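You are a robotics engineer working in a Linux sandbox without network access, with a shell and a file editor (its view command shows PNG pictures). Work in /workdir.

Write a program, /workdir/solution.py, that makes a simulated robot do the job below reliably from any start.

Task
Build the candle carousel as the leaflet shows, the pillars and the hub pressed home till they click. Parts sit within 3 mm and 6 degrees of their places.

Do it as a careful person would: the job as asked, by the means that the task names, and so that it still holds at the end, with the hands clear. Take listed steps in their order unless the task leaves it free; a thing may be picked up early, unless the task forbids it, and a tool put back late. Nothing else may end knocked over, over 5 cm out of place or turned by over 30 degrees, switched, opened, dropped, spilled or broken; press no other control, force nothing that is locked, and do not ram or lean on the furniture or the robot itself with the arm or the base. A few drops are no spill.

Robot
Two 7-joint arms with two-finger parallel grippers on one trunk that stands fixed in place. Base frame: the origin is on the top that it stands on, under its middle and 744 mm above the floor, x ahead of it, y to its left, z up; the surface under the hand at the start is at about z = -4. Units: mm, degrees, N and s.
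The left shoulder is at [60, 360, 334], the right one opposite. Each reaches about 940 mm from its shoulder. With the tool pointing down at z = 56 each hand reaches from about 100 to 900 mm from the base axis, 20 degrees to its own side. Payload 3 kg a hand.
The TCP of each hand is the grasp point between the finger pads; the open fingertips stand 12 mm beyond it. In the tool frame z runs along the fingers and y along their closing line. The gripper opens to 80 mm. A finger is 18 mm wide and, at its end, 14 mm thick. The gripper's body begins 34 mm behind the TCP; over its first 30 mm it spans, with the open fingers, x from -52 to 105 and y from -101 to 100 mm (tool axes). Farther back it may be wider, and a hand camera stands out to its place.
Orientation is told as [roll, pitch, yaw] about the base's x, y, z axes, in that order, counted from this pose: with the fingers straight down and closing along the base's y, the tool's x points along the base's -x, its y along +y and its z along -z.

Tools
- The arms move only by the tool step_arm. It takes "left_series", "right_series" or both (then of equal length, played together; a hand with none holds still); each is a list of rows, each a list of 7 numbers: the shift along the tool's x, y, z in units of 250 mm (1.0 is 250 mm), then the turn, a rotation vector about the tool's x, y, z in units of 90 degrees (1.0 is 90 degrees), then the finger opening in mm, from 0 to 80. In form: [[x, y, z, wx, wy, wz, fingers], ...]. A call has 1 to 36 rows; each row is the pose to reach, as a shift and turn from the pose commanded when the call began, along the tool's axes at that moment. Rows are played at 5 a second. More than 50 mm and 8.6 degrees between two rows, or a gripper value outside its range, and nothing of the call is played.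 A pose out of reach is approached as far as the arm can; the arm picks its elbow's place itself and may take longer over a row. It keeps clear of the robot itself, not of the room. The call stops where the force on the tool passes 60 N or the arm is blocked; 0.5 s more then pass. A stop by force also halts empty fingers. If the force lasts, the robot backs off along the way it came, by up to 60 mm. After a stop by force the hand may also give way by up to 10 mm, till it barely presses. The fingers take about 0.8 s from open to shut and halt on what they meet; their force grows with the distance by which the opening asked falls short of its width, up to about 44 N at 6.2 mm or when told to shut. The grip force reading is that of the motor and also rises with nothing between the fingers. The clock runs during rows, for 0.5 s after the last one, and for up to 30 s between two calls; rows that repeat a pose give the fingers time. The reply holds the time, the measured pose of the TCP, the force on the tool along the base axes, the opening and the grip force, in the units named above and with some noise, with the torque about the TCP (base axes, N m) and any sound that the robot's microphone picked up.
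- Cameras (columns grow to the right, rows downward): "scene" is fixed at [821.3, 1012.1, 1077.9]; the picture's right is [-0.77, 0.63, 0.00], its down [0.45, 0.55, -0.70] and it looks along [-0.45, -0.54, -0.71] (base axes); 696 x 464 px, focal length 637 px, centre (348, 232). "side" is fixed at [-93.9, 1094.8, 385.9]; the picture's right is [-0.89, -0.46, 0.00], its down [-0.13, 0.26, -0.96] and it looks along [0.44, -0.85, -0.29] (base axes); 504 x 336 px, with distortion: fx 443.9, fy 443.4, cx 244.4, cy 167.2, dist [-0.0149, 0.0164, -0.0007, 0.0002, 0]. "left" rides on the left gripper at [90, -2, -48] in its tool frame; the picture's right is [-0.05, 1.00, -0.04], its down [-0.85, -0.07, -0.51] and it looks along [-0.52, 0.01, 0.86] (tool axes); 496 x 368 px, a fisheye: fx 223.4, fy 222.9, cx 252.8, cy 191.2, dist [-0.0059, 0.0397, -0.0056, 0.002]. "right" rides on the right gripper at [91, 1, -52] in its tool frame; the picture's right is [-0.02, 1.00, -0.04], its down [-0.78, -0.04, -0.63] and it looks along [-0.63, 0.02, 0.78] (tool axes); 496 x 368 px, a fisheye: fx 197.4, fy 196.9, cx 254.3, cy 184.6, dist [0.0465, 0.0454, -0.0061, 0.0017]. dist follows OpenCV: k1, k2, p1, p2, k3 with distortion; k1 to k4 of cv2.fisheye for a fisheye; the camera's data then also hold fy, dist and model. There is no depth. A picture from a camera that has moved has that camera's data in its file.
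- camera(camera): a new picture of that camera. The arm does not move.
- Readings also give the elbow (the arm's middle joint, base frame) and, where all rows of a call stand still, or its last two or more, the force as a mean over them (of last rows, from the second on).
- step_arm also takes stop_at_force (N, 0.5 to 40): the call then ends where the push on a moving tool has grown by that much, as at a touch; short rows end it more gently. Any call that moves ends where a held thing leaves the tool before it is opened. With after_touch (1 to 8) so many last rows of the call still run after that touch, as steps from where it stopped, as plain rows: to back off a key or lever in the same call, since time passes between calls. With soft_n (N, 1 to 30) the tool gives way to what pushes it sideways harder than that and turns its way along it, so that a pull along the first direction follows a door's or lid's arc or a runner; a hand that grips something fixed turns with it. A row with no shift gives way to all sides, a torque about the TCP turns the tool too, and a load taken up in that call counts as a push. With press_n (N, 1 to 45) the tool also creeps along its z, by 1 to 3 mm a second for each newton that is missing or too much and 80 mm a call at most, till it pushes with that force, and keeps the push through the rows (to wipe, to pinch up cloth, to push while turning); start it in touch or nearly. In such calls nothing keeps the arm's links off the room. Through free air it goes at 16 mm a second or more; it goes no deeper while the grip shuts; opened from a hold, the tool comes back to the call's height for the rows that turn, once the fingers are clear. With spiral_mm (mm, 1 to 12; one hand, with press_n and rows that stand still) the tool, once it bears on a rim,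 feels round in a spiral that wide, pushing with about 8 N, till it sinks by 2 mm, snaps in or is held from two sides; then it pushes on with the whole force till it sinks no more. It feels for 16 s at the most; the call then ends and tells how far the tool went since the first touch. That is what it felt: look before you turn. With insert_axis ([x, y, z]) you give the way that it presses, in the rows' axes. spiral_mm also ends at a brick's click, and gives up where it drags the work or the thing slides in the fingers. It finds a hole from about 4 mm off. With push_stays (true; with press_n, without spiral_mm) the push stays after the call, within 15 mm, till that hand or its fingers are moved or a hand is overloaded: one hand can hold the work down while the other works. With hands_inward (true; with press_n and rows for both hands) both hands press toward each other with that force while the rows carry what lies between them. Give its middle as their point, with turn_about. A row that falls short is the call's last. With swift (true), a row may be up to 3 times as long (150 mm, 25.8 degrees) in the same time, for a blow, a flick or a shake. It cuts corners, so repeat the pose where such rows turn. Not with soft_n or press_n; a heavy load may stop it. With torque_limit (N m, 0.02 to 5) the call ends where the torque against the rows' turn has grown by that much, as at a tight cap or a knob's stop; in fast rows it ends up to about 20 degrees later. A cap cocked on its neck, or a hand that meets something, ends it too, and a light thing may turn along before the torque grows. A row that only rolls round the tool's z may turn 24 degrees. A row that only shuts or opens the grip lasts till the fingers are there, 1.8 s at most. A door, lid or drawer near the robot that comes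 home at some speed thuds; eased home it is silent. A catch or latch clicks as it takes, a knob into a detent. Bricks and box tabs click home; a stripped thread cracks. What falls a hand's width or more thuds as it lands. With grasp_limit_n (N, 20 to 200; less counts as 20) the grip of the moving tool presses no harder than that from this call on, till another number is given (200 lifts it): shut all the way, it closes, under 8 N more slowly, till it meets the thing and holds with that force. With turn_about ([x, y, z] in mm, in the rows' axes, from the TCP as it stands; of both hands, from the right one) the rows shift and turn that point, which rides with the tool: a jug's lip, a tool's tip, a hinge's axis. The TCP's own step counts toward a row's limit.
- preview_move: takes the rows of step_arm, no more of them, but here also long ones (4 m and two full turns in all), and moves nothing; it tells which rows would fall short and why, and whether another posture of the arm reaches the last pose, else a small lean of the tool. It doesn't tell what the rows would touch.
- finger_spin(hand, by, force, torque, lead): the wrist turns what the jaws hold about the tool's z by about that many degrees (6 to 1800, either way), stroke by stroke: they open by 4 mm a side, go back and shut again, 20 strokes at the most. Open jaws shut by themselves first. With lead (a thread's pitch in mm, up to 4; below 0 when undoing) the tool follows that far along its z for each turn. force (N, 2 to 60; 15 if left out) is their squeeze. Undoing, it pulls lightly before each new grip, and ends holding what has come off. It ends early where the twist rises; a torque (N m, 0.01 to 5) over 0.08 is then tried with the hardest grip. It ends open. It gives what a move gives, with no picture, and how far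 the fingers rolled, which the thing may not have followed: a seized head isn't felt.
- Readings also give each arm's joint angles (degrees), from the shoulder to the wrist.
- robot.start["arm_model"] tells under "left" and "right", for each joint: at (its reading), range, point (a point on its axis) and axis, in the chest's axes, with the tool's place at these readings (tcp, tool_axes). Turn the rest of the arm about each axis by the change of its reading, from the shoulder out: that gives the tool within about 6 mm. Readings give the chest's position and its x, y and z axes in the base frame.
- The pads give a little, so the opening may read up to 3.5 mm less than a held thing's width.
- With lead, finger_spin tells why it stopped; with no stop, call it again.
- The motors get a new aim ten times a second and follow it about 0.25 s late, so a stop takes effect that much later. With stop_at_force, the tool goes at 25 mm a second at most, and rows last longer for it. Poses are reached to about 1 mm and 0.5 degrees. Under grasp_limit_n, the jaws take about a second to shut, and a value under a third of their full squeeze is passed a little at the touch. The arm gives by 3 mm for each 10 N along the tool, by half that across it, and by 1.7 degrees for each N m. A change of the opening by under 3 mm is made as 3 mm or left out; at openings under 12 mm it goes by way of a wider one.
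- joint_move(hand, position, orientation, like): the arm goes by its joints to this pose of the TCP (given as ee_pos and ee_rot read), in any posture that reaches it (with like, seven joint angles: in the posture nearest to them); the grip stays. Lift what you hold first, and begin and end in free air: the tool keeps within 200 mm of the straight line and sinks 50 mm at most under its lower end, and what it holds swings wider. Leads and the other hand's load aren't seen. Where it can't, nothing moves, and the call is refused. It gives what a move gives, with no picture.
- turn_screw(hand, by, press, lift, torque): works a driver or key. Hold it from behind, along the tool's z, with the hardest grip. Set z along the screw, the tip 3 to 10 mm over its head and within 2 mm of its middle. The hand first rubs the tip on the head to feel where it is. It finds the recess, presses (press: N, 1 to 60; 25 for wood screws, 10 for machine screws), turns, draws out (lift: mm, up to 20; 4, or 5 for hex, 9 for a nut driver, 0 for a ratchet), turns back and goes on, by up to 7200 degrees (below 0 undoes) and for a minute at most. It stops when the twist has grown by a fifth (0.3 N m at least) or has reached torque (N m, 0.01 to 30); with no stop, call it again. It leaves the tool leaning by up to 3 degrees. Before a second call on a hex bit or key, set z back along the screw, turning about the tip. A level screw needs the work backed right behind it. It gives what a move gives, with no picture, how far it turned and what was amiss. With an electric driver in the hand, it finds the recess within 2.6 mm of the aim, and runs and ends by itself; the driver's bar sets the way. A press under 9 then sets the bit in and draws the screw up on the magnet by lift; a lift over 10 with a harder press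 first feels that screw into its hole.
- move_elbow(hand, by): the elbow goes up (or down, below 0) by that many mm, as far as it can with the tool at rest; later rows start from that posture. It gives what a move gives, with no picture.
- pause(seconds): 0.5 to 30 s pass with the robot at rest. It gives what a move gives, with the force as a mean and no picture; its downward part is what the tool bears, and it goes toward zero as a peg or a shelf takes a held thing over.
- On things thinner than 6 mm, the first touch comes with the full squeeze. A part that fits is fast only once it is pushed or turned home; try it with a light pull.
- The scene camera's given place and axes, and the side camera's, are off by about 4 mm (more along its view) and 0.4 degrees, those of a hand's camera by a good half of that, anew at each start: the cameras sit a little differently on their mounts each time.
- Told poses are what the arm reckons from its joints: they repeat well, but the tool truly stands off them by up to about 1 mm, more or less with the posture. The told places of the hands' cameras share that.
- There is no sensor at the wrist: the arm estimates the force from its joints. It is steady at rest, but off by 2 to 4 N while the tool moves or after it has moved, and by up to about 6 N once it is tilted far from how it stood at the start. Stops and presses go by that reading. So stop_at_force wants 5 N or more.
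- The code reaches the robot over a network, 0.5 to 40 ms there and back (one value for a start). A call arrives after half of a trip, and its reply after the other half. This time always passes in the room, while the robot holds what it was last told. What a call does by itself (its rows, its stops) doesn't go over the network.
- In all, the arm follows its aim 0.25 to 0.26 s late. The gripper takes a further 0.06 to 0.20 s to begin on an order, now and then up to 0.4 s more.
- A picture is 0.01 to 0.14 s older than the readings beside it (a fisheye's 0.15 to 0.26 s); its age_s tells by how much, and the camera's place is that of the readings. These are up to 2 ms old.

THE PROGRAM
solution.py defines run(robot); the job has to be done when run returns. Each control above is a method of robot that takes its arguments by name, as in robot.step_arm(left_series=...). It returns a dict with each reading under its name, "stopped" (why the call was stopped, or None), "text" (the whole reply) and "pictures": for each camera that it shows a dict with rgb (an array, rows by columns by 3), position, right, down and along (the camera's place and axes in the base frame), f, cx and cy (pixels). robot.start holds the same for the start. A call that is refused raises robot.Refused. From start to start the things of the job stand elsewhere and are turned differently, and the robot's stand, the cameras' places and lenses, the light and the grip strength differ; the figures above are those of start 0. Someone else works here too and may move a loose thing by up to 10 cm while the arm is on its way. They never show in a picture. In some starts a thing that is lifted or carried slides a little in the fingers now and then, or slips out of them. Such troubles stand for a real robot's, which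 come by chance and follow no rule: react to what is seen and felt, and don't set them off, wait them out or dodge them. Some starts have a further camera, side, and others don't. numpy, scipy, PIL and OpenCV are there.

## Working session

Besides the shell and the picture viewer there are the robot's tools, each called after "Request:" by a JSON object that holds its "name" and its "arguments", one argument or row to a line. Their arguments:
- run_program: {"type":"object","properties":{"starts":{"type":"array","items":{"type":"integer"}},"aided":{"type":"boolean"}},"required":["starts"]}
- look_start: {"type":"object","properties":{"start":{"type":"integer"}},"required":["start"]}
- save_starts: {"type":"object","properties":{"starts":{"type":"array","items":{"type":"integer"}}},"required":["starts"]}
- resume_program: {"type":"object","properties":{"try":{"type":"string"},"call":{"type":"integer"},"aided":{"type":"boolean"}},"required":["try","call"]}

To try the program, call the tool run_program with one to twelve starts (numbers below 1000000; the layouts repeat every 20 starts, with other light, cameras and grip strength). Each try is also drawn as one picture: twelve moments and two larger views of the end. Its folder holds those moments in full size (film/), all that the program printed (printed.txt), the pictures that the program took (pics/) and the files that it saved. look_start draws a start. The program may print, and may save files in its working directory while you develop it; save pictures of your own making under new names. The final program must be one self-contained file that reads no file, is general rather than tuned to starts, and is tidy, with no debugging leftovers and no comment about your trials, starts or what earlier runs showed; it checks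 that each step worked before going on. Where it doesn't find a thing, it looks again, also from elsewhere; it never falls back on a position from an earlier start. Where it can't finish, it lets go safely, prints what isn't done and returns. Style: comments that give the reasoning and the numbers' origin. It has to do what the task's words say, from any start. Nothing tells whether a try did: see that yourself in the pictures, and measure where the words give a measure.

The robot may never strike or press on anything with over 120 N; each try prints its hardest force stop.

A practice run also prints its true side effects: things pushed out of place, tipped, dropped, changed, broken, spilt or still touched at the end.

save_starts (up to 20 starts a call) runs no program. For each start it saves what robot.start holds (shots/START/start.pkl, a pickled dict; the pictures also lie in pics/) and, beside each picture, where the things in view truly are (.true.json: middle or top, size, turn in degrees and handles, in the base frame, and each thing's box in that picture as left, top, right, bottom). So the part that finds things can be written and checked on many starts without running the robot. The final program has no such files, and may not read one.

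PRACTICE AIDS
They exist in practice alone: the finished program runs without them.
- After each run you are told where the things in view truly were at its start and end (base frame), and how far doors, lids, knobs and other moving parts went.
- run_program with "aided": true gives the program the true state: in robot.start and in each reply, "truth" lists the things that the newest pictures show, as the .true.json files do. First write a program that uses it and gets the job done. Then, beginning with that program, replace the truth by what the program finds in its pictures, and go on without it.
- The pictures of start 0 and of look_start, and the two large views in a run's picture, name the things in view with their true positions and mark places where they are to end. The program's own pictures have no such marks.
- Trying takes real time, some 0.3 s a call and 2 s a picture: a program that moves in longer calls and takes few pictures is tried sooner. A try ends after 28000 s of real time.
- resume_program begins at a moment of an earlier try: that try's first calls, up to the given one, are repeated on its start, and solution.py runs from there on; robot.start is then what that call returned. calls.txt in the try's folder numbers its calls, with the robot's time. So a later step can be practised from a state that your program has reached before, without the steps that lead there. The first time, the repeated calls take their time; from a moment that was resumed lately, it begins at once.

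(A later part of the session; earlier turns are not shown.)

```bash
cd /workdir; dev/sum.sh 051 8 130
```

```text
== 051_start72
[217 287s] !! side bell agr 0.83 n 27 tcp [-8. 0. 4.2] rot [-0.1 6. -0. ] foot [-4.8 0.1 6.3] w 16.9 
[418 518s] !! candle: joint_move was refused: it found no way there; nothing moved
[990 1133s] !! The carousel is built.
[990 1133s] RETURNED
== 051_start73
[992 1163s] !! The carousel is built.
[992 1163s] RETURNED
== 051_start74
[208 278s] !! side bell agr 0.85 n 64 tcp [-0.1 -0.2 0.1] rot [-0. -0.5 -0. ] foot [-0.3 -0.2 -0.1] w 17.0 
[270 368s] !! tree: the tree slid in the fingers
[278 378s] !! side tree agr 0.82 n 142 tcp [ 0. -0.1 2.8] rot [-0.1 1. -0. ] foot [ 0.6 -0.1 3. ] w 19.8 
[946 1091s] !! The carousel is built.
[946 1091s] RETURNED
== 051_start75
[133 204s] !! the disc is not where it was
[139 212s] !! disc: something was moved
[154 229s] !! disc: the disc left the fingers
[253 351s] !! toadstool: the fingers touched something on their way down
[320 440s] !! side bell agr 0.74 n 58 tcp [-0.6 0.1 0.7] rot [-0. 1.2 -0. ] foot [0.1 0.1 1.3] w 17.8 
[380 518s] !! candle: the candle slid in the fingers
[386 526s] !! side candle agr 0.94 n 79 tcp [-5.8 -0.4 16.8] rot [ 0.3 -0.4 0.1] foot [-6.2 -0.7 16.7] w 12.7 
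[440 593s] !! side candle agr 0.95 n 70 tcp [-3.7 0.1 10.8] rot [ 0.3 -0.1 0.1] foot [-3.8 -0.1 10.7] w 13.0 
== 051_start76
[712 832s] !! side vane agr 0.83 n 176 tcp [-1.6 -0.1 2.9] rot [-0.1 -0.2 0.2] foot [-1.7 0. 3. ] w 10.2 
[984 1153s] !! The carousel is built.
[984 1153s] RETURNED
== 051_start77
[239 334s] !! side bell agr 0.81 n 89 tcp [-6.2 1.1 4.5] rot [-0.4 -1.4 -0.3] foot [-6.9 1.4 3.9] w 17.3 
[251 351s] !! side bell agr 0.81 n 90 tcp [ 1.3 0.5 -1.2] rot [-0.2 4.2 -0.2] foot [3.6 0.7 1. ] w 17.3 
[968 1132s] !! The carousel is built.
[968 1132s] RETURNED
== 051_start78
[285 410s] !! bell: the fingers touched something on their way down
[340 478s] !! check bell agr 0.61 n 46 in seat [ 0.2 -0.2 -0.1] lean 0.1 yaw 60.0 
[751 918s] !! side vane agr 0.93 n 232 tcp [-1.4 0.2 2.8] rot [-0.5 4.1 0.1] foot [1. 0.6 1.4] w 10.7 
[1042 1247s] !! The carousel is built.
[1042 1247s] RETURNED
== 051_start79
[608 731s] !! side crown agr 0.93 n 488 tcp [-0.8 -0.1 0.4] rot [ 0.1 -0.1 0.2] foot [-0.8 -0.1 0.4] w 25.4 
[680 808s] !! side hub agr 0.78 n 597 tcp [-0.6 0.2 0.4] rot [-0.1 -0.1 -0.5] foot [-0.6 0.4 0.4] w 56.2 
[998 1182s] !! The carousel is built.
[998 1182s] RETURNED
== 051_start80
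[683 849s] !! side hub agr 0.72 n 411 tcp [-1.1 -0.3 0.6] rot [0.2 0.7 0.9] foot [-0.7 -0.4 0.6] w 52.1 
[794 966s] !! side vane agr 0.87 n 176 tcp [-0.4 0.2 3.6] rot [-0. -2.1 0.4] foot [-1.5 0.4 4.3] w 9.6 
[974 1182s] !! The carousel is built.
[974 1182s] RETURNED
== 051_start81
[274 365s] !! tree: joint_move was refused: it found no way there; nothing moved
[274 365s] !! tree: the left arm has no free way
[984 1153s] !! The carousel is built.
[984 1153s] RETURNED
== 051_start82
[225 297s] !! side disc agr 0.85 n 333 tcp [ 0. 0. -0.] rot [0. 0. 0.] foot [ 0. -0. -0.] w 16.1 
[421 541s] !! the pillar is not where it was
[429 553s] !! candle: something was moved
[563 689s] !! pillar: the fingers touched something on their way down
[782 1004s] !! Not done: the fingers touched something on their way down; not mounted: pillar, crown, hub, vane, vane, vane, vane,
[782 1004s] RETURNED
== 051_start83
[270 360s] !! bell: the tree slid in the fingers
[278 370s] !! side tree agr 0.88 n 110 tcp [-0.5 -0.1 2.9] rot [0.1 0.8 0.1] foot [-0.1 -0.2 3.1] w 19.8 
[587 690s] !! side crown agr 0.96 n 452 tcp [-0.5 -0.4 3.7] rot [-0.4 -0.5 -1.5] foot [-0.7 -0.2 3.7] w 23.5 
[959 1099s] !! The carousel is built.
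[959 1099s] RETURNED
```

```bash
cd /workdir; grep '!!' runs/051_start75/printed.txt | tail -3 | cut -c1-100; dev/pp.sh 051_start82 421 782 150 | grep "PICK pillar\|feel\|fallen" | tail -n +8 | head -24; grep camera runs/051_start82/calls.txt | awk '$1>550 && $1<620 {printf "%s ", $1}'; rm -f v/a.png; python3 dev/pics.py 051_start82:$(grep camera runs/051_start82/calls.txt | awk '$1>553 {print $1}' | head -3 | paste -sd,)
```

```text
[386 526s] !! side candle agr 0.94 n 79 tcp [-5.8 -0.4 16.8] rot [ 0.3 -0.4  0.1] foot [-6.2 -0.7 16
[440 593s] !! side candle agr 0.95 n 70 tcp [-3.7  0.1 10.8] rot [ 0.3 -0.1  0.1] foot [-3.8 -0.1 10
[1024 1240s] !! The carousel is built.
[516 643s] feel miss [ 0.5 -0.1 -0.3] dF [ 0.5 -1.3 0.3]
[543 670s] feel miss [ 0. -0.5 2.7] dF [1.3 0.2 5.9]
[553 678s] PICK pillar left [422. 326. 23.] yaw -74 tilt 9 cost 0.5 q [ -1. 7. 3. 160. -46. 15. -28.] cpu 89
[562 688s] feel miss [ 0.2 -0. 16.4] dF [-0.3 0.9 0.3]
[570 697s] PICK pillar left [412. 357. 22.] yaw -75 tilt 8 cost 0.6 q [ -2. 6. 2. 159. -16. 24. -60.] cpu 91
[576 707s] feel miss [ 0.8 0.2 11.9] dF [ 0.4 -0.7 0.9]
553 559 567 570 573 581 584 587 596 599 602 611 614 618 
```

View /workdir/v/a.png

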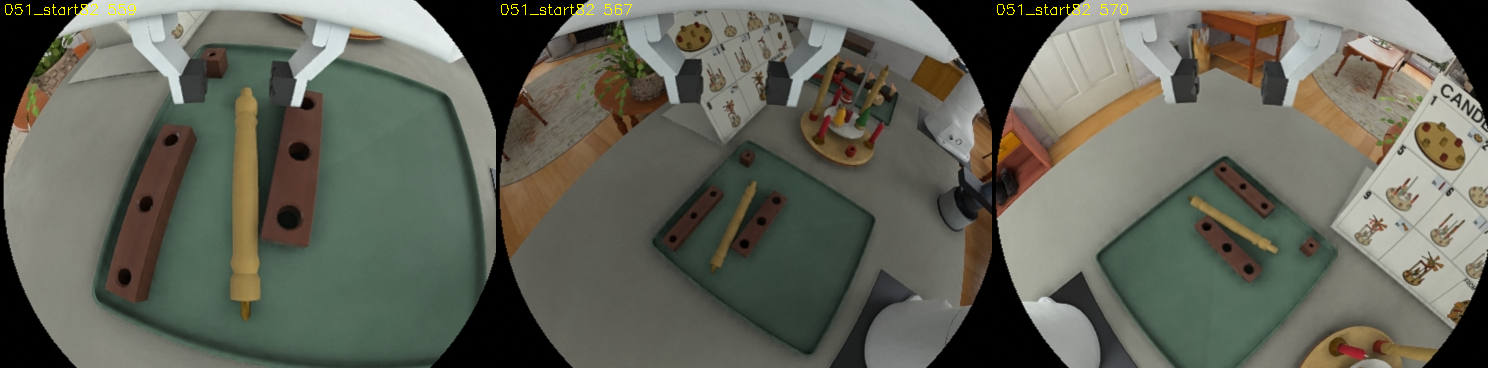

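```bash
cd /workdir && wc -l src/*.py && cat src/g_world.py
```

```text
    14 src/a_head.py
   110 src/b_geom.py
    68 src/c_kin.py
   165 src/d_solid.py
   120 src/e_parts.py
   363 src/f_vision.py
   300 src/g_world.py
   341 src/h_arm.py
   316 src/i_plan.py
   139 src/j_survey.py
   503 src/k_build.py
  2439 total


# ---------------------------------------------------------------------------
# What is known of the table: every thing's pose, found in pictures
# ---------------------------------------------------------------------------
TRAY_FLOOR = 4.8  # above the table
RIM_TOP, RACK_TOP = 16.0, 27.0  # trays and racks aren't sought; only the fingers go lower than these
RACKED = ("spindle", "candle", "pillar", "vane")  # they stand in the holes of racks
THREADED = ("disc", "crown", "hub")  # they go over the spindle
RACK = Shape(rod("brown", 12, 0, RACK_TOP))  # what hides their feet
TALLEST = 240.0  # the spindle in its bearing; the leaflet is higher only far back
# How many there are of each. They are sought in this order: the bold ones explain their colours first.
COUNTS = {"base": 1, "leaflet": 1, "disc": 1, "crown": 1, "hub": 1, "vane": 6, "pillar": 3, "tree": 1, "candle": 3,
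          "toadstool": 1, "bell": 1, "spindle": 1, "tray": 1}
FLAT = ("base", "leaflet", "tray")  # they stand on the table itself and are never lifted
# After this turn about its axis a thing looks the same. The others are round.
PERIODS = {"base": 120, "crown": 120, "hub": 60, "disc": 360, "vane": 360, "leaflet": 360, "tray": 360, "block": 90}
TABLE = vec(360, 0, 0), (280, 780)  # middle and half sides of what the arms can reach
SEEN = 0.55  # things that are there agree with their outline by 0.7 or more, look-alikes by under 0.5


class Thing:
    """It lies loose (no parent), is held (an arm) or is mounted on another thing."""

    def __init__(self, kind, shape, T, lost=False):
        self.kind, self.shape = kind, shape
        self.parent, self.local, self.seat = None, T, None
        self.lost = lost  # it has left the pose that is kept here
        self.staged = False  # it has been put down once to be gripped anew
        self.doubts = 0  # how often it was taken for gone and found in its place

    @property
    def pose(self):
        return self.local if self.parent is None else self.parent.pose @ self.local

    @pose.setter
    def pose(self, T):
        self.local = T if self.parent is None else inverse(self.parent.pose) @ T

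    @property
    def middle(self):
        return apply(self.pose, self.shape.middle)

    def attach(self, parent, seat=None):
        T = self.pose
        self.parent, self.seat = parent, seat
        self.pose = T

    @property
    def is_lost(self):
        return self.lost or (isinstance(self.parent, Thing) and self.parent.is_lost)

    @property
    def skin(self):
        return apply(self.pose, self.shape.skin)


def nearest(views, point, count=3):
    shown = [view for view in views if view.shows(view.pixels(point))]
    return sorted(shown, key=lambda view: norm(view.eye - point))[:count]


def likeliest(sightings):
    return max(sightings, key=lambda seen: seen.agreement)


def shows_spindle(views, T):
    """Any straight edge fits the spindle's outline, so its colours must show too: a brass collar on a grey rod."""
    collar, shaft = apply(T, grid(range(-4, 5, 2), range(-4, 5, 2), range(24, 31))), apply(T, grid([0], [0], range(40, 170)))
    return np.mean([likeness(View.sample(view.tint, view.pixels(collar)), PAINT["brass"]).max() > 0.5
                    and np.median(norm(View.sample(view.tint, view.pixels(shaft))[:, :2])) < 0.1 for view in views]) > 0.6


class World:
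    def __init__(self):
        self.things = []
        self.table = -4.0  # as the task says; the base then tells it better
        self.surveyed = False
        self.right_edge = 0.0  # the table reaches at least to this y
        self.failures = []  # tool poses at which something went wrong
        self.shapes = {}
        self.resize(0.96)

    @property
    def floor(self):
        """Up to this height there may be things that aren't known."""
        tops = [thing.skin[:, 2].max() if thing.parent else self.table + TRAY_FLOOR + thing.shape.skin[:, 2].max()
                for thing in self.things if thing.is_lost]
        return max([self.table + (TRAY_FLOOR if self.surveyed else TALLEST), *tops])

    def resize(self, scale):
        self.scale = scale
        self.shapes.update({kind: Shape(solids, scale) for kind, solids in SOLIDS.items() if kind != "leaflet"})
        for thing in self.things:
            thing.shape = self.shapes[thing.kind]

    def all(self, kind):
        return [thing for thing in self.things if thing.kind == kind]

    def the(self, kind):
        if not self.all(kind):
            raise Failed(f"the {kind} was not found")
        return self.all(kind)[0]

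    def resting(self, without=()):
        """The things whose places are known and that no hand holds."""
        return [thing for thing in self.things if thing not in without and not thing.is_lost
                and (thing.parent is None or isinstance(thing.parent, Thing))]

    def on_tray(self):
        """The loose parts that lie on the right tray."""
        tray = self.the("tray")
        return [thing for thing in self.resting() if thing.parent is None and thing.kind not in FLAT
                and tray.shape.distance(apply(inverse(tray.pose), [thing.middle]) * (1, 1, 0) + UP)[0] < 0]

    def solids(self, without=()):
        return [(thing.shape, thing.pose) for thing in self.resting(without)]

    def obstacles(self, without=()):
        """Balls (x, y, z, radius) that cover the things."""
        balls = [np.zeros((0, 4))]
        steadied = any(crown.seat for crown in self.all("crown"))
        for thing in self.resting(without):
            points, radius = thing.shape.skin, 0
            if thing.kind == "leaflet":
                sheet = apply(SHEET, grid([0], range(-207, 208, 18), range(0, 300, 17)))
                points, radius = np.vstack([sheet, grid(range(0, 200, 18), (-207, 207), [0])]) * thing.shape.scale, 8
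            elif thing.kind == "spindle" and thing.seat and not steadied:
                radius = 0.015 * points[:, 2]  # it wobbles in its bearing
            balls.append(np.c_[apply(thing.pose, points), np.zeros(len(points)) + radius])
        return np.vstack(balls)

    def stances(self, kind):
        """The poses, over the origin, in which this kind of thing is laid out."""
        foot = 0 if kind in FLAT else {"crown": 11, "vane": 13.2}.get(kind, TRAY_FLOOR)  # on rests, in a rack
        lean = {"spindle": 2.5, "vane": 2}.get(kind, 0)  # the play in their holes
        if kind in ("leaflet", "tray"):
            yaws = range(-40, 41, 4)
        elif kind in PERIODS:
            yaws = range(0, PERIODS[kind], 10 if kind in ("disc", "hub") else 6)
        else:
            yaws = range(0, 360, 30) if lean else [0]
        return [pose(UP * (self.table + foot), turn(UP * yaw) @ turn((0, lean, 0))) for yaw in yaws]

    def tumbles(self, kind):
        """The poses, over the origin, in which it may lie after a fall: on the table, on something or across its edge."""
        shape, poses = self.shapes[kind], []
        rests = shape.rests
        if kind not in ("vane", "crown"):  # the others look the same however far they have rolled
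            rests = {round(3 * down[2]): down for down in rests}.values()
        beds = [(0, ground) for ground in (3, 14, 26, 38)] + [(slope, 3) for slope in (-3.5, -2, -1, 1, 2, 3.5)]
        for down, (slope, ground) in product(rests, beds):
            axes = turn_onto(down + 1e-6, -UP)
            length = axes[:, 0 if kind == "vane" else 2]
            axes = turn(unit(np.cross(length + 1e-3, UP)) * slope * min(550 / shape.radius, 15)) @ axes
            T = pose((*-(axes @ shape.middle)[:2], self.table + ground - (shape.skin @ axes[2]).min()), axes)
            poses += [upright((0, 0, 0), yaw) @ T for yaw in range(0, 360, 6)]
        return poses

    def is_fallen(self, kind, T):
        return kind not in FLAT and (lean_of(T) > 7 or abs(T[2, 3] - self.stances(kind)[0][2, 3]) > 7)

    def sight_loose(self, kind, views, guess, without=(), reach=5.0):
        shape = self.shapes[kind]
        middle = apply(guess, shape.middle)
        views = nearest(views, middle, 6 if kind == "leaflet" else 3) or views[-2:]
        lean, guesses = 3 if kind in ("spindle", "vane") else 0.5, [guess]
        doubt, others = (6, 6, 2, lean, lean, 10 * (kind in PERIODS)), self.solids(without)
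        if kind == "crown" or self.is_fallen(kind, guess):  # the crown often lies askew on its rests
            doubt, reach = (6, 6, 6, 9, 9, doubt[5]), 1.6 * reach
            if kind in ("pillar", "candle") and lean_of(guess) > 45 and middle[2] < self.table + 80:
                guesses.append(guess @ pose(2 * shape.middle, turn((180, 0, 0))))  # it looks much alike end for end
        elif kind in RACKED:
            others.append((RACK, pose((*guess[:2, 3], self.table))))
            if kind == "spindle":
                guesses.append(best_lean(shape, views, apply(guess, RACK_TOP * UP), RACK_TOP, others))
        elif kind in ("leaflet", "tray"):
            doubt, reach = (15, 15, 0, 0, 0, 6), 3 * reach
        elif kind == "base":
            doubt = (6, 6, 3, 0, 0, 10)
        about = pose(middle, guess[:3, :3])
        return likeliest(Sighting([(shape, np.eye(4))], views, T, doubt, others, about, reach) for T in guesses)

    def is_free(self, shape, T):
        """Whether a shape can be at T without reaching into a known thing; the tray's holes aren't known."""
        for other, place in self.solids(self.all("tray")) if shape is not self.shapes["tray"] else []:
            if norm(apply(place, other.middle) - apply(T, shape.middle)) < other.radius + shape.radius:
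                for a, b, into in ((shape, other, inverse(place) @ T), (other, shape, inverse(T) @ place)):
                    if b.distance(apply(into, [point for point, _ in a.core])).min() < -1:
                        return False
        return True

    def search(self, kind, views, centre, span, count=1, fallen=False):
        """Up to count sightings, near centre, of things of this kind that aren't known yet."""
        shape, found, tried = self.shapes[kind], [], 0
        if kind == "spindle" and not fallen:
            return self.search_spindle(views, centre, span)
        for guess in likely_places(shape, views, self.tumbles(kind) if fallen else self.stances(kind), centre, span):
            if not self.is_free(shape, guess):
                continue
            if fallen or kind in SPOTS:  # their patches of colour place them only to a centimetre
                middle, doubt = apply(guess, shape.middle), (4, 4, 4, 6, 6, 6) if fallen else (6, 6, 0, 0, 0, 0)
                guess = hunt(shape, nearest(views, middle), guess, doubt, pose(middle), self.solids())
            seen = self.sight_loose(kind, views, guess)
            if 0.3 < seen.agreement < 0.8:
                seen = self.sight_loose(kind, views, seen.pose)
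            if kind == "disc" and seen.agreement > 0.3:  # only the colours of its spots tell these turns apart
                seen = likeliest(self.sight_loose(kind, views, seen.pose @ upright((0, 0, 0), yaw)) for yaw in (0, 120, 240))
            if seen.agreement > SEEN and self.is_free(shape, seen.pose):
                if kind != "spindle" or shows_spindle([line.view for line in seen.lines], seen.pose):
                    found.append(seen)
            found.sort(key=lambda seen: -seen.agreement)
            middles = [apply(seen.pose, shape.middle) for seen in found]
            found = [seen for k, seen in enumerate(found)
                     if all(norm(middles[k] - better) > (30 if kind == "vane" else 12) for better in middles[:k])]
            tried += 1
            if tried > (3 if kind in FLAT else 20) + count or sum(seen.agreement > 0.75 for seen in found) >= count:
                break
        return found[:count]

    def add_missing(self, views, kinds=COUNTS, least=SEEN):
        """Seeks all over the table what hasn't been found yet; tells whether all is known then."""
        for kind in kinds:
            missing = COUNTS[kind] - len(self.all(kind))
            if missing:
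                found = self.search_leaflet(views) if kind == "leaflet" else self.search(kind, views, *TABLE, missing)
                self.things += [Thing(kind, self.shapes[kind], seen.pose) for seen in found
                                if seen.agreement > least or kind in ("spindle", *FLAT)]
        return all(len(self.all(kind)) == COUNTS[kind] for kind in kinds)

    def search_spindle(self, views, centre, span):
        """Steel may be as grey as the table, so the spindle is sought where its block seems to be."""
        found = []
        for block in self.search("block", views, centre, span, 3):
            seen = self.sight_loose("spindle", views, block.pose)
            found += [(2 * block.agreement + seen.agreement, seen)] if seen.agreement > 0.35 else []
        return [max(found, key=lambda pair: pair[0])[1]] if found else []

    def search_leaflet(self, views):
        """It stands behind the base, and its size varies apart from that of the parts."""
        found = []
        for size in (0.97, 1.0, 1.03, 0.94, 1.06, 0.91, 1.09):
            self.shapes["leaflet"] = shape = Shape(SOLIDS["leaflet"], size)
            found += [(seen, shape) for seen in self.search("leaflet", views, self.the("base").middle + (330, 0, 0), 260)]
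            if any(seen.agreement > 0.8 for seen, _ in found):
                break
        if not found:
            return []
        seen, self.shapes["leaflet"] = max(found, key=lambda pair: pair[0].agreement)
        return [seen]

    def is_gone(self, thing, view):
        """Whether the view shows plainly that a thing is no longer where it was."""
        if norm(thing.middle - view.eye) > 420 or thing.doubts > 1 or thing.parent or thing.kind == "leaflet":
            return False
        line = Outline(view, thing.shape, thing.pose, self.solids([thing]) + view.load)
        if len(line.points) < max(15, 0.4 * line.whole):
            return False
        scores, count = line.scores(moved_copies(thing.pose, grid(range(-4, 5), range(-4, 5), [0])), count=50)
        return scores.max() < 0.3 * count

    def rack_has_risen(self, thing, start, before, after):
        """Whether a part that was lifted from start jams in its rack, whose picture then has moved with it."""
        top = grid(range(-40, 41, 2), range(-40, 41, 2), [RACK_TOP]) + (*start[:2, 3], self.table)
        free, looks = True, []
        for view, T, points in ((before, start, top), (after, thing.pose, top),
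                                (after, thing.pose, apply(thing.pose @ inverse(start), top))):
            free &= np.isinf(view.cast(thing.shape, T, points)[0]) & np.isinf(view.cast(view.hand, view.tool, points)[0])
            looks.append(View.sample(view.tint, view.pixels(points)))
        stayed, risen = (norm(look - looks[0])[free].sum() for look in looks[1:])
        self.ratio = risen / stayed, free.sum()  # DEV
        return risen < 0.55 * stayed  # the tray's floor, which shows around a small rack, brings the two closer

    def sight_mounted(self, thing, views):
        """The base, or a part on it, together with the parts that are fixed to that one."""
        fixed = [other for other in self.things if other.parent is thing
                 and (thing.kind in ("disc", "hub") or other.kind == "pillar")]
        members = [(thing.shape, np.eye(4))] + [(other.shape, other.local) for other in fixed]
        others = self.solids([thing, *fixed])
        if thing.kind == "base":
            return Sighting(members, views, thing.pose, (6, 6, 0.1, 0, 0, 5), others, reach=5)
        if thing.kind == "spindle":  # it leans in its bearing
            guesses = thing.pose, thing.seat.pose, best_lean(thing.shape, views, thing.seat.pose[:3, 3], 0, others)
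            return likeliest(Sighting(members, views, T, (1, 1, 0.5, 2, 2, 0), others, reach=7) for T in guesses)
        # The play in its seat is small, so each fit starts from the seat's middle.
        guess = pose(thing.seat.pose[:3, 3], thing.pose[:3, :3])
        doubt = (1.5, 1.5, 1, 2, 2, 6 * (thing.kind in PERIODS))
        seen = Sighting(members, views, guess, doubt, others, reach=5)
        if thing.kind in ("disc", "hub") and seen.agreement < 0.8:  # they spin freely, so every turn is tried
            def score(yaw):
                T = guess @ upright((0, 0, 0), yaw)
                found = [Outline(view, shape, T, others + view.load, 5, offset).scores(T[None], 4)
                         for shape, offset in members]
                return sum(score[0] for score, _ in found) / (3 + sum(count for _, count in found)) - abs(yaw) / 2000
            view = max(views, key=lambda view: sum(len(line.points) for line in seen.lines if line.view is view))
            spun = Sighting(members, views, guess @ upright((0, 0, 0), max(range(-180, 180, 6), key=score)),
                            doubt, others, reach=5)
            if spun.agreement > seen.agreement + 0.05:
                return spun
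        return seen
```

```bash
cd /workdir && cat src/i_plan.py
```

```text
# ---------------------------------------------------------------------------
# Planning one part's move: which part, which seat, which arm, and from which side
# ---------------------------------------------------------------------------
class Seat:
    """A place on another thing. The part goes in over its last depth mm and fits again after period degrees."""

    def __init__(self, kind, owner, local, depth, period):
        self.kind, self.owner, self.local, self.depth, self.period = kind, owner, local, depth, period

    @property
    def pose(self):
        return self.owner.pose @ self.local

    def height_of(self, thing):
        return (inverse(self.pose) @ thing.pose)[2, 3]


# point: lies between the pads. width: of the part there. opening: on the way to it.
# tilts: of the hand against the part's axis, the best first. turns: about that axis.
Grip = namedtuple("Grip", "point width opening tilts turns", defaults=[range(0, 360, 6)])
STEEP = (0, 10, -10, 17, 24, -20, 32, 40, 48)
LEANING = (20, 25, 15, 30, 36, 42, 50, -20, -30, 8, -10, 0)  # the wrist leans away from the spindle
VANE_BLOCK = (18.5, 0, 34)
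# Each kind's grips, the best first; the higher ones keep the gripper's body over close neighbours.
GRIPS = {
    # Tall parts are held as far down as that body, 34 mm behind the TCP, allows.
    "spindle": [Grip((0, 0, 192), 6, 28, STEEP)],
    "pillar": [Grip((0, 0, 148), 16, 36, STEEP, range(0, 360, 12))],
    "disc": [Grip((0, 0, 34), 17, 32, STEEP), Grip((0, 0, 39), 17, 32, STEEP)],
    "toadstool": [Grip((0, 0, 41), 28, 44, LEANING), Grip((0, 0, 45), 28, 38, LEANING)],
    "bell": [Grip((0, 0, 39), 20, 40, LEANING), Grip((0, 0, 44), 19, 32, LEANING)],
    # At the rims of its tiers; its slopes would squeeze it out.
    "tree": [Grip((0, 0, 33.5), 22.8, 40, LEANING), Grip((0, 0, 49), 15.8, 30, LEANING)],
    "candle": [Grip((0, 0, z), 14, 30, LEANING, range(0, 360, 12)) for z in (56, 66)],
    "crown": [Grip((0, 0, 22), 28, 44, STEEP)],
    "hub": [Grip((0, 0, 34), 58, 76, STEEP, range(0, 360, 15)), Grip((0, 0, 42), 58, 70, STEEP)],
    "vane": [Grip(VANE_BLOCK, 12, 28, STEEP, (0, 180))],
}
# On its way down the spindle the disc is held from the side: below 65 degrees the spindle meets the camera.
SIDE_GRIP = Grip((0, 0, 28), 17, 28, (71,))
# A part that has fallen over is taken by its foot, which leaves the usual grip free for the other hand.
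UPENDED = [sign * tilt for tilt in (*range(100, 181, 10), *range(90, 39, -10)) for sign in (1, -1)]
FOOT_GRIPS = {
    **dict.fromkeys(SPOTS, [Grip((0, 0, 3.5), 22, 42, UPENDED)]),
    "spindle": [Grip((0, 0, z), 6, 24, UPENDED) for z in (60, 100, 140)],
    "pillar": [Grip((0, 0, z), 16.5, 34, UPENDED) for z in (95, 60)],
    "candle": [Grip((0, 0, z), 14, 30, UPENDED) for z in (22, 8)],
    "crown": [Grip(polar(50, angle, 4.5), 14.6, 32, UPENDED, (angle, angle + 180)) for angle in (90, 210, 330)],
    "hub": [Grip((0, 0, 1), 17, 34, UPENDED)],
    "vane": [Grip((0, 0, z), 8, 24, UPENDED, (90, 270)) for z in (5, 2)],
    "disc": [],
}
RACK_GRIP = Grip((0, 0, 27), 22, 46, (0,))
HAND_GAP = 130  # from this far apart one hand goes straight to the other
EASY_REACH = 300  # nearer to its shoulder a hand comes down to the table only with a tilt of 20 degrees or more


class Stand:
    """The hand at one end of a move: at grasp in the frame of its subject, which is a thing or a seat."""

    def __init__(self, arm, subject, grasp, opening, rise, balls):
        self.arm, self.subject, self.grasp, self.rise, self.balls = arm, subject, grasp, rise, balls
        self.tool, self.cost, self.hand = subject.pose @ grasp, np.inf, arm.hand(opening)
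        self.depth = 12  # how far the fingertips reach past the point that they are to hold
        loose = isinstance(subject, Thing) and subject.parent is None
        if loose:  # a part that lies flat is taken with the very tips, which just clear its ground
            sunk = max(subject.skin[:, 2].min() + 1 - apply(self.tool, self.hand.skin)[:, 2].min(), 0)
            if sunk > 13:
                return
            self.tool, self.depth = shifted(self.tool, UP * sunk), self.depth - sunk
            self.grasp = inverse(subject.pose) @ self.tool
        wrist = apply(self.tool, (0, 0, -215)) - arm.chain.shoulder
        if norm(wrist[:2]) > 200 and norm(wrist) < 800:
            body = apply(self.tool, self.hand.skin[self.hand.skin[:, 2] < -30])
            clutter = arm.world.table + (RACK_TOP if loose else RIM_TOP)
            gap = min(arm.gap(self.hand, self.tool, balls), body[:, 2].min() - clutter)
            # The pictures place things to 2 mm; from 14 mm on, more room is worth nothing.
            if gap > 2:
                self.cost = max(14 - gap, 0) ** 2 / 6 + max(norm(wrist) - 620, 0) / 15
                self.cost += abs(wrap(bearing(self.tool[:3, 1]) - 90 - bearing(wrist))) / 120  # the wrist's roll
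                self.cost += 10 * sum(np.abs((self.tool - T) / (1, 1, 1, 50)).max() < 0.4 for T in arm.world.failures)

    @property
    def retreat(self):
        """The shifts by which the hand leaves a part that it has placed; from the side it first clears the spindle."""
        if isinstance(self.subject, Thing):
            return []
        back = -30 * self.tool[:3, 2]
        return [back, back + 45 * UP] if self.subject.kind == "disc" and self.subject.depth else [45 * UP]

    @cached_property
    def posture(self):
        """The joints rise mm above this stand, if the arm can come straight down from there; else None.

        Near the shoulder, or in the other hand, a part can be reached only along the tilted fingers.
        """
        arm, back = self.arm, -self.tool[:3, 2]
        ways = [UP, back / back[2]] if isinstance(self.subject, Thing) and back[2] > 0.6 else [UP]
        if self.subject is arm.other.held:
            ways = [back]
        for way, joints in product(ways, arm.chain.postures(self.tool)):
            lifts = np.linspace(0, self.rise, 3 + int(self.rise / 80))
            for shift in [*self.retreat, *np.outer(lifts, way)]:
                T = shifted(self.tool, shift)
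                joints = arm.chain.solve(T, joints)
                if not arm.chain.is_easy(joints) or arm.link_gap(joints, self.balls) < 8:
                    break
                if arm.gap(self.hand, T, self.balls) < 0 or (shift[:2].any() and arm.gap(arm.hand(40), T, self.balls) < 2):
                    break
            else:
                if arm.can_leave(joints, self.balls):
                    return joints
        return None

    def confirm(self, tool):
        """The clearances hold only near the pose for which they were worked out."""
        change = inverse(self.tool) @ tool
        if norm(change[:3, 3]) > 12 or norm(turn_of(change[:3, :3])) > 10:
            raise Changed("a close look calls for another plan")

    def corrected(self):
        """The tool's pose at the thing as it was seen last. The hub is round, so the turn of its holes doesn't count."""
        T, planned = self.subject.pose, self.tool @ inverse(self.grasp)
        if self.subject.kind == "hub":
            T = pose(T[:3, 3], turn_onto(planned[:3, 2], T[:3, 2]) @ planned[:3, :3])
        self.confirm(T @ self.grasp)
        return T @ self.grasp

    @property
    def strain(self):
        """What the posture adds to the cost: a swung or folded elbow, a twisted or straight wrist leave few ways out."""
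        if self.posture is None:
            return np.inf
        _, _, swing, fold, twist, bend, _ = self.posture
        excess = abs(swing) - 15, fold - 160, fold - 168, abs(twist) - 50, 10 - bend
        trapped = isinstance(self.subject, Thing) and not self.arm.laden(
            self.subject.shape, inverse(self.grasp)).can_leave(self.posture, self.balls)
        return np.maximum(excess, 0) @ (0.2, 0.3, 2, 0.1, 0.3) + 12 * trapped


Move = namedtuple("Move", "cost pick place grip")
NO_MOVE = Move(np.inf, None, None, None)


def cheapest(moves, best):
    """The cheapest of these moves and the best one so far; postures take long to find, so they come last."""
    for move in sorted(moves, key=lambda move: move.cost):
        cost = move.cost
        for end in filter(None, (move.pick, move.place)):
            cost += end.strain if cost < best.cost else 0
        if cost < best.cost:
            best = move._replace(cost=cost)
    return best


def grasp_of(grip, scale, turned, tilt):
    return pose(vec(*grip.point) * scale, tool_axes(turned, tilt))


def plan_picks(world, arm, things, grip, grasps):
    """Yields (key, stand) for the grasps, on each of the things, at which the open hand has room."""
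    shape, giver, hand = things[0].shape, arm.other, arm.hand(grip.opening)
    for thing in things:
        in_rack = thing.kind == "vane" and not world.is_fallen("vane", thing.pose)  # its grip ends just above that
        balls = arm.fixtures([thing] + world.all("tray") * in_rack)
        for key, grasp in grasps.items():
            rise = HAND_GAP if giver.held else max(thing.skin[:, 2].max() - (thing.pose @ grasp)[2, 3] + 35, 50)
            stand = Stand(arm, thing, grasp, grip.opening, rise, balls)
            if stand.cost < np.inf:
                room = shape.clearance(hand, stand.grasp)
                for opening in (giver.width, giver.width + 10) if giver.held else ():
                    room = min(room, 0.5 * giver.hand(opening).clearance(hand, thing.local @ grasp) - 0.5)
                stand.cost += 2 * max(3 - room, 0)
                if room > 0.5:
                    yield key, stand


def plan_move(world, arms, things, seats, grips):
    """The cheapest move of one of the things to one of the seats; a part that is held already has no pick."""
    holder, grip, best = next((arm for arm in arms if arm.held), None), grips[0], NO_MOVE
    # The part will have left its old place, and the side grip is made to pass the spindle.
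    passed = things + (world.all("spindle") if grip is SIDE_GRIP else [])
    for rank, tilt in enumerate(grip.tilts[:1] if holder else grip.tilts):
        for arm in [holder] if holder else sorted(arms, key=lambda arm: arm.is_parked):
            reluctance = 2 * rank + arm.is_parked
            if reluctance >= best.cost:
                continue
            if holder:  # a vane fits only one way round
                turns = [0] if arm.held.kind == "vane" else grip.turns
                grasps = {turned: upright((0, 0, 0), turned) @ inverse(arm.held.local) for turned in turns}
                picks = [(0, None, 0)]
            else:
                grasps = {turned: grasp_of(grip, world.scale, turned, tilt) for turned in grip.turns}
                picks = [(turned, stand, stand.cost) for turned, stand in plan_picks(world, arm, things, grip, grasps)
                         if reluctance + stand.cost < best.cost]
            balls, opening, moves = arm.fixtures(passed), (arm.width if holder else grip.width) + 7, []
            for seat, turned in product(seats, grasps):
                fitting = [(pick, cost) for azimuth, pick, cost in picks if (azimuth - turned) % seat.period == 0]
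                if fitting:
                    place = Stand(arm, seat, grasps[turned], opening, seat.depth + 25, balls)
                    moves += [Move(reluctance + cost + place.cost, pick, place, grip) for pick, cost in fitting]
            best = cheapest(moves, best)
    return best if best.place or holder or len(grips) < 2 else plan_move(world, arms, things, seats, grips[1:])


def ground_grasps(grip, scale, lying):
    """The wide gripper gets down to a lying part only from above and with its closing line about level."""
    grasps = {key: grasp_of(grip, scale, *key) for key in product(grip.turns, grip.tilts)}
    return {key: T for key, T in grasps.items() if abs((lying @ T)[2, 1]) < 0.15 < -(lying @ T)[2, 2]}


def pinches(thing):
    """Grasps across any limb of a lying part, with a level closing line, as {width: {key: grasp}}."""
    found, skin = {}, thing.skin
    spots = apply(thing.pose, [thing.shape.middle, *(point for point, _ in thing.shape.core)])
    spots = spots[np.unique(np.round(spots / 12), axis=0, return_index=True)[1]]
    for index, yaw, tilt in product(range(len(spots)), range(0, 360, 6), (0, 10, -10, 20, 30, 42, 55)):
        tool = pose(spots[index], tool_axes(yaw, tilt))
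        x, y, z = apply(inverse(tool), skin).T
        ends = [y[(np.abs(x - half) < 6) & (np.abs(z) < 12) & (np.abs(y) < 40)] for half in (-5, 5)]
        # The pads must lie about flat on it, or they would turn it or squeeze it out.
        if min(map(len, ends)) > 1 and abs(ends[0].max() - ends[1].max()) + abs(ends[0].min() - ends[1].min()) < 5:
            low, high = min(map(min, ends)), max(map(max, ends))
            grasp = inverse(thing.pose) @ tool @ pose((0, (low + high) / 2, 0))
            found.setdefault(round(high - low), {})[index, yaw, tilt] = grasp
    return {width: grasps for width, grasps in found.items() if 4 < width < 66}


def plan_rescue(world, arms, thing):
    """A pick of a fallen part by its foot; else, to move it to where there is room, wherever the fingers get at it."""
    best = NO_MOVE
    for grip, arm in product(FOOT_GRIPS[thing.kind], arms):
        picks = plan_picks(world, arm, [thing], grip, ground_grasps(grip, world.scale, thing.pose))
        best = cheapest([Move(stand.cost + grip.tilts.index(tilt) / 3, stand, None, grip)
                         for (_, tilt), stand in picks], best)
    moves = []
    for (width, grasps), arm in product(pinches(thing).items() if best.cost > 40 else (), arms):
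        grip = Grip(None, width / world.scale, width + 14, ())
        moves += [Move(40 + stand.cost + abs(tilt) / 10 + norm(stand.tool[:3, 3] - thing.middle) / 10, stand, None, grip)
                  for (_, _, tilt), stand in plan_picks(world, arm, [thing], grip, grasps)]
    return cheapest(moves, best)


def plan_rest(world, arm, lying):
    """A move that sets the held part, as it was lying, on the bare table: between the trays or around the right one.

    Its pick is the one to follow, for which there has to be room too, and best all round, as it may tip or roll.
    """
    thing, base, balls, moves = arm.held, world.the("base"), arm.fixtures(), []
    lying = shifted(lying, -vec(*apply(lying, thing.shape.middle)[:2], apply(lying, thing.shape.skin)[:, 2].min()))
    grip = (FOOT_GRIPS[thing.kind] * int(lean_of(lying) > 45) + GRIPS[thing.kind])[0]
    again = min(ground_grasps(grip, world.scale, lying).values(), key=lambda T: (lying @ T)[2, 2],
                default=inverse(thing.local))
    tall = balls[balls[:, 2] > world.table + 35]
    for x, y, yaw in product(range(180, 581, 40), (30, *range(0, int(world.right_edge) + 60, -45)), range(0, 360, 30)):
        seat = Seat(thing.kind, base, inverse(base.pose) @ upright((x, y, world.table), yaw) @ lying, 0, 360)
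        if arm.gap(thing.shape, seat.pose, balls) > 15:
            place = Stand(arm, seat, inverse(thing.local), arm.width + 16, 50, balls)
            pick = Stand(arm, seat, again, grip.opening, 50, balls)
            room = (norm(tall[:, :2] - (x, y)) - tall[:, 3]).min()
            moves.append(Move(place.cost + pick.cost + max(200 - room, 0) / 20, pick, place, grip))
    return cheapest(moves, NO_MOVE)


def meeting_poses(arm):
    """Yields tool poses, over the carousel, at which the held part points to the other hand as far as the fingers do."""
    foot = -arm.held.local[:3, 2]
    facing, half = np.copysign(1, foot[0]), angle_between(foot, UP) / 2
    for more, swing in product((0, 20, -20), (0, 30, -30)):
        yield pose((400, 0, 400), tool_axes(swing - 90 * arm.side * facing, -facing * min(half + more, 85)))


def plan_tray_path(world, arm, vanes):
    """Two poses through which the tray can be slid so that these vanes are far enough from the shoulder, or None."""
    tray, shoulder = world.the("tray"), arm.chain.shoulder
    balls = world.obstacles([tray, *world.on_tray()])
    balls = balls[balls[:, 2] < world.table + 40]
    balls[:, 2] = world.table + 2
    grips = apply(inverse(tray.pose), [apply(vane.pose, VANE_BLOCK) for vane in vanes])

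    def moved(x, y, yaw):
        return shifted(tray.pose @ upright((0, 0, 0), yaw), (x, y, 0))

    def gaps(T):
        """To each ball, and to the plate under the arm, which ends 100 mm ahead of the shoulder."""
        return np.r_[tray.shape.distance(apply(inverse(T), balls[:, :3])) - balls[:, 3],
                     apply(T, tray.shape.skin)[:, 0].min() - shoulder[0] - 100]

    needed = np.minimum(gaps(tray.pose) - 2, 15)
    # The table reaches over 200 mm beyond the tray's far and outer sides. A degree of turn counts like 4 mm.
    goals = sorted(grid(range(0, 201, 20), range(-160, 21, 20), (0, 15, 30)), key=lambda goal: norm(goal * (1, 1, 4)))
    for distance, goal in product((EASY_REACH + 20, EASY_REACH - 10, EASY_REACH - 40), goals[1:]):
        if norm((apply(moved(*goal), grips) - shoulder)[:, :2]).min() > distance:
            for corner in goal * [(0.5, 0.5, 0.5), (0.4, 1, 0.5), (0.2, 1, 0), (0, 1, 0)]:
                way = [*np.linspace(goal, corner, 6), *np.linspace(corner, 0, 6)]
                if all((gaps(moved(*point)) > needed).all() for point in way):
                    return [moved(*corner), moved(*goal)]
    return None


def plan_tray_grip(world, arm, path):
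    """The best stand at an empty hole of the rack from which the hand can follow the tray's path."""
    tray, stands = world.the("tray"), []
    balls, beyond = arm.fixtures([tray]), arm.fixtures([tray, *world.on_tray()])
    for x, yaw in product((125, 75, 25, -25), (0, 180)):
        grasp = pose((vec(x, 0, 0) + RACK_GRIP.point) * world.scale, tool_axes(yaw))
        stand = Stand(arm, tray, grasp, RACK_GRIP.opening, 50, balls)
        if stand.cost + stand.strain < np.inf:
            if all(arm.chain.is_easy(arm.chain.solve(T @ grasp, stand.posture))
                   and arm.gap(arm.hand(RACK_GRIP.opening), T @ grasp, beyond) > 15 for T in path):
                stands.append(stand)
    if not stands:
        raise Failed("the hand can't take the tray")
    return min(stands, key=lambda stand: stand.cost + stand.strain)
```

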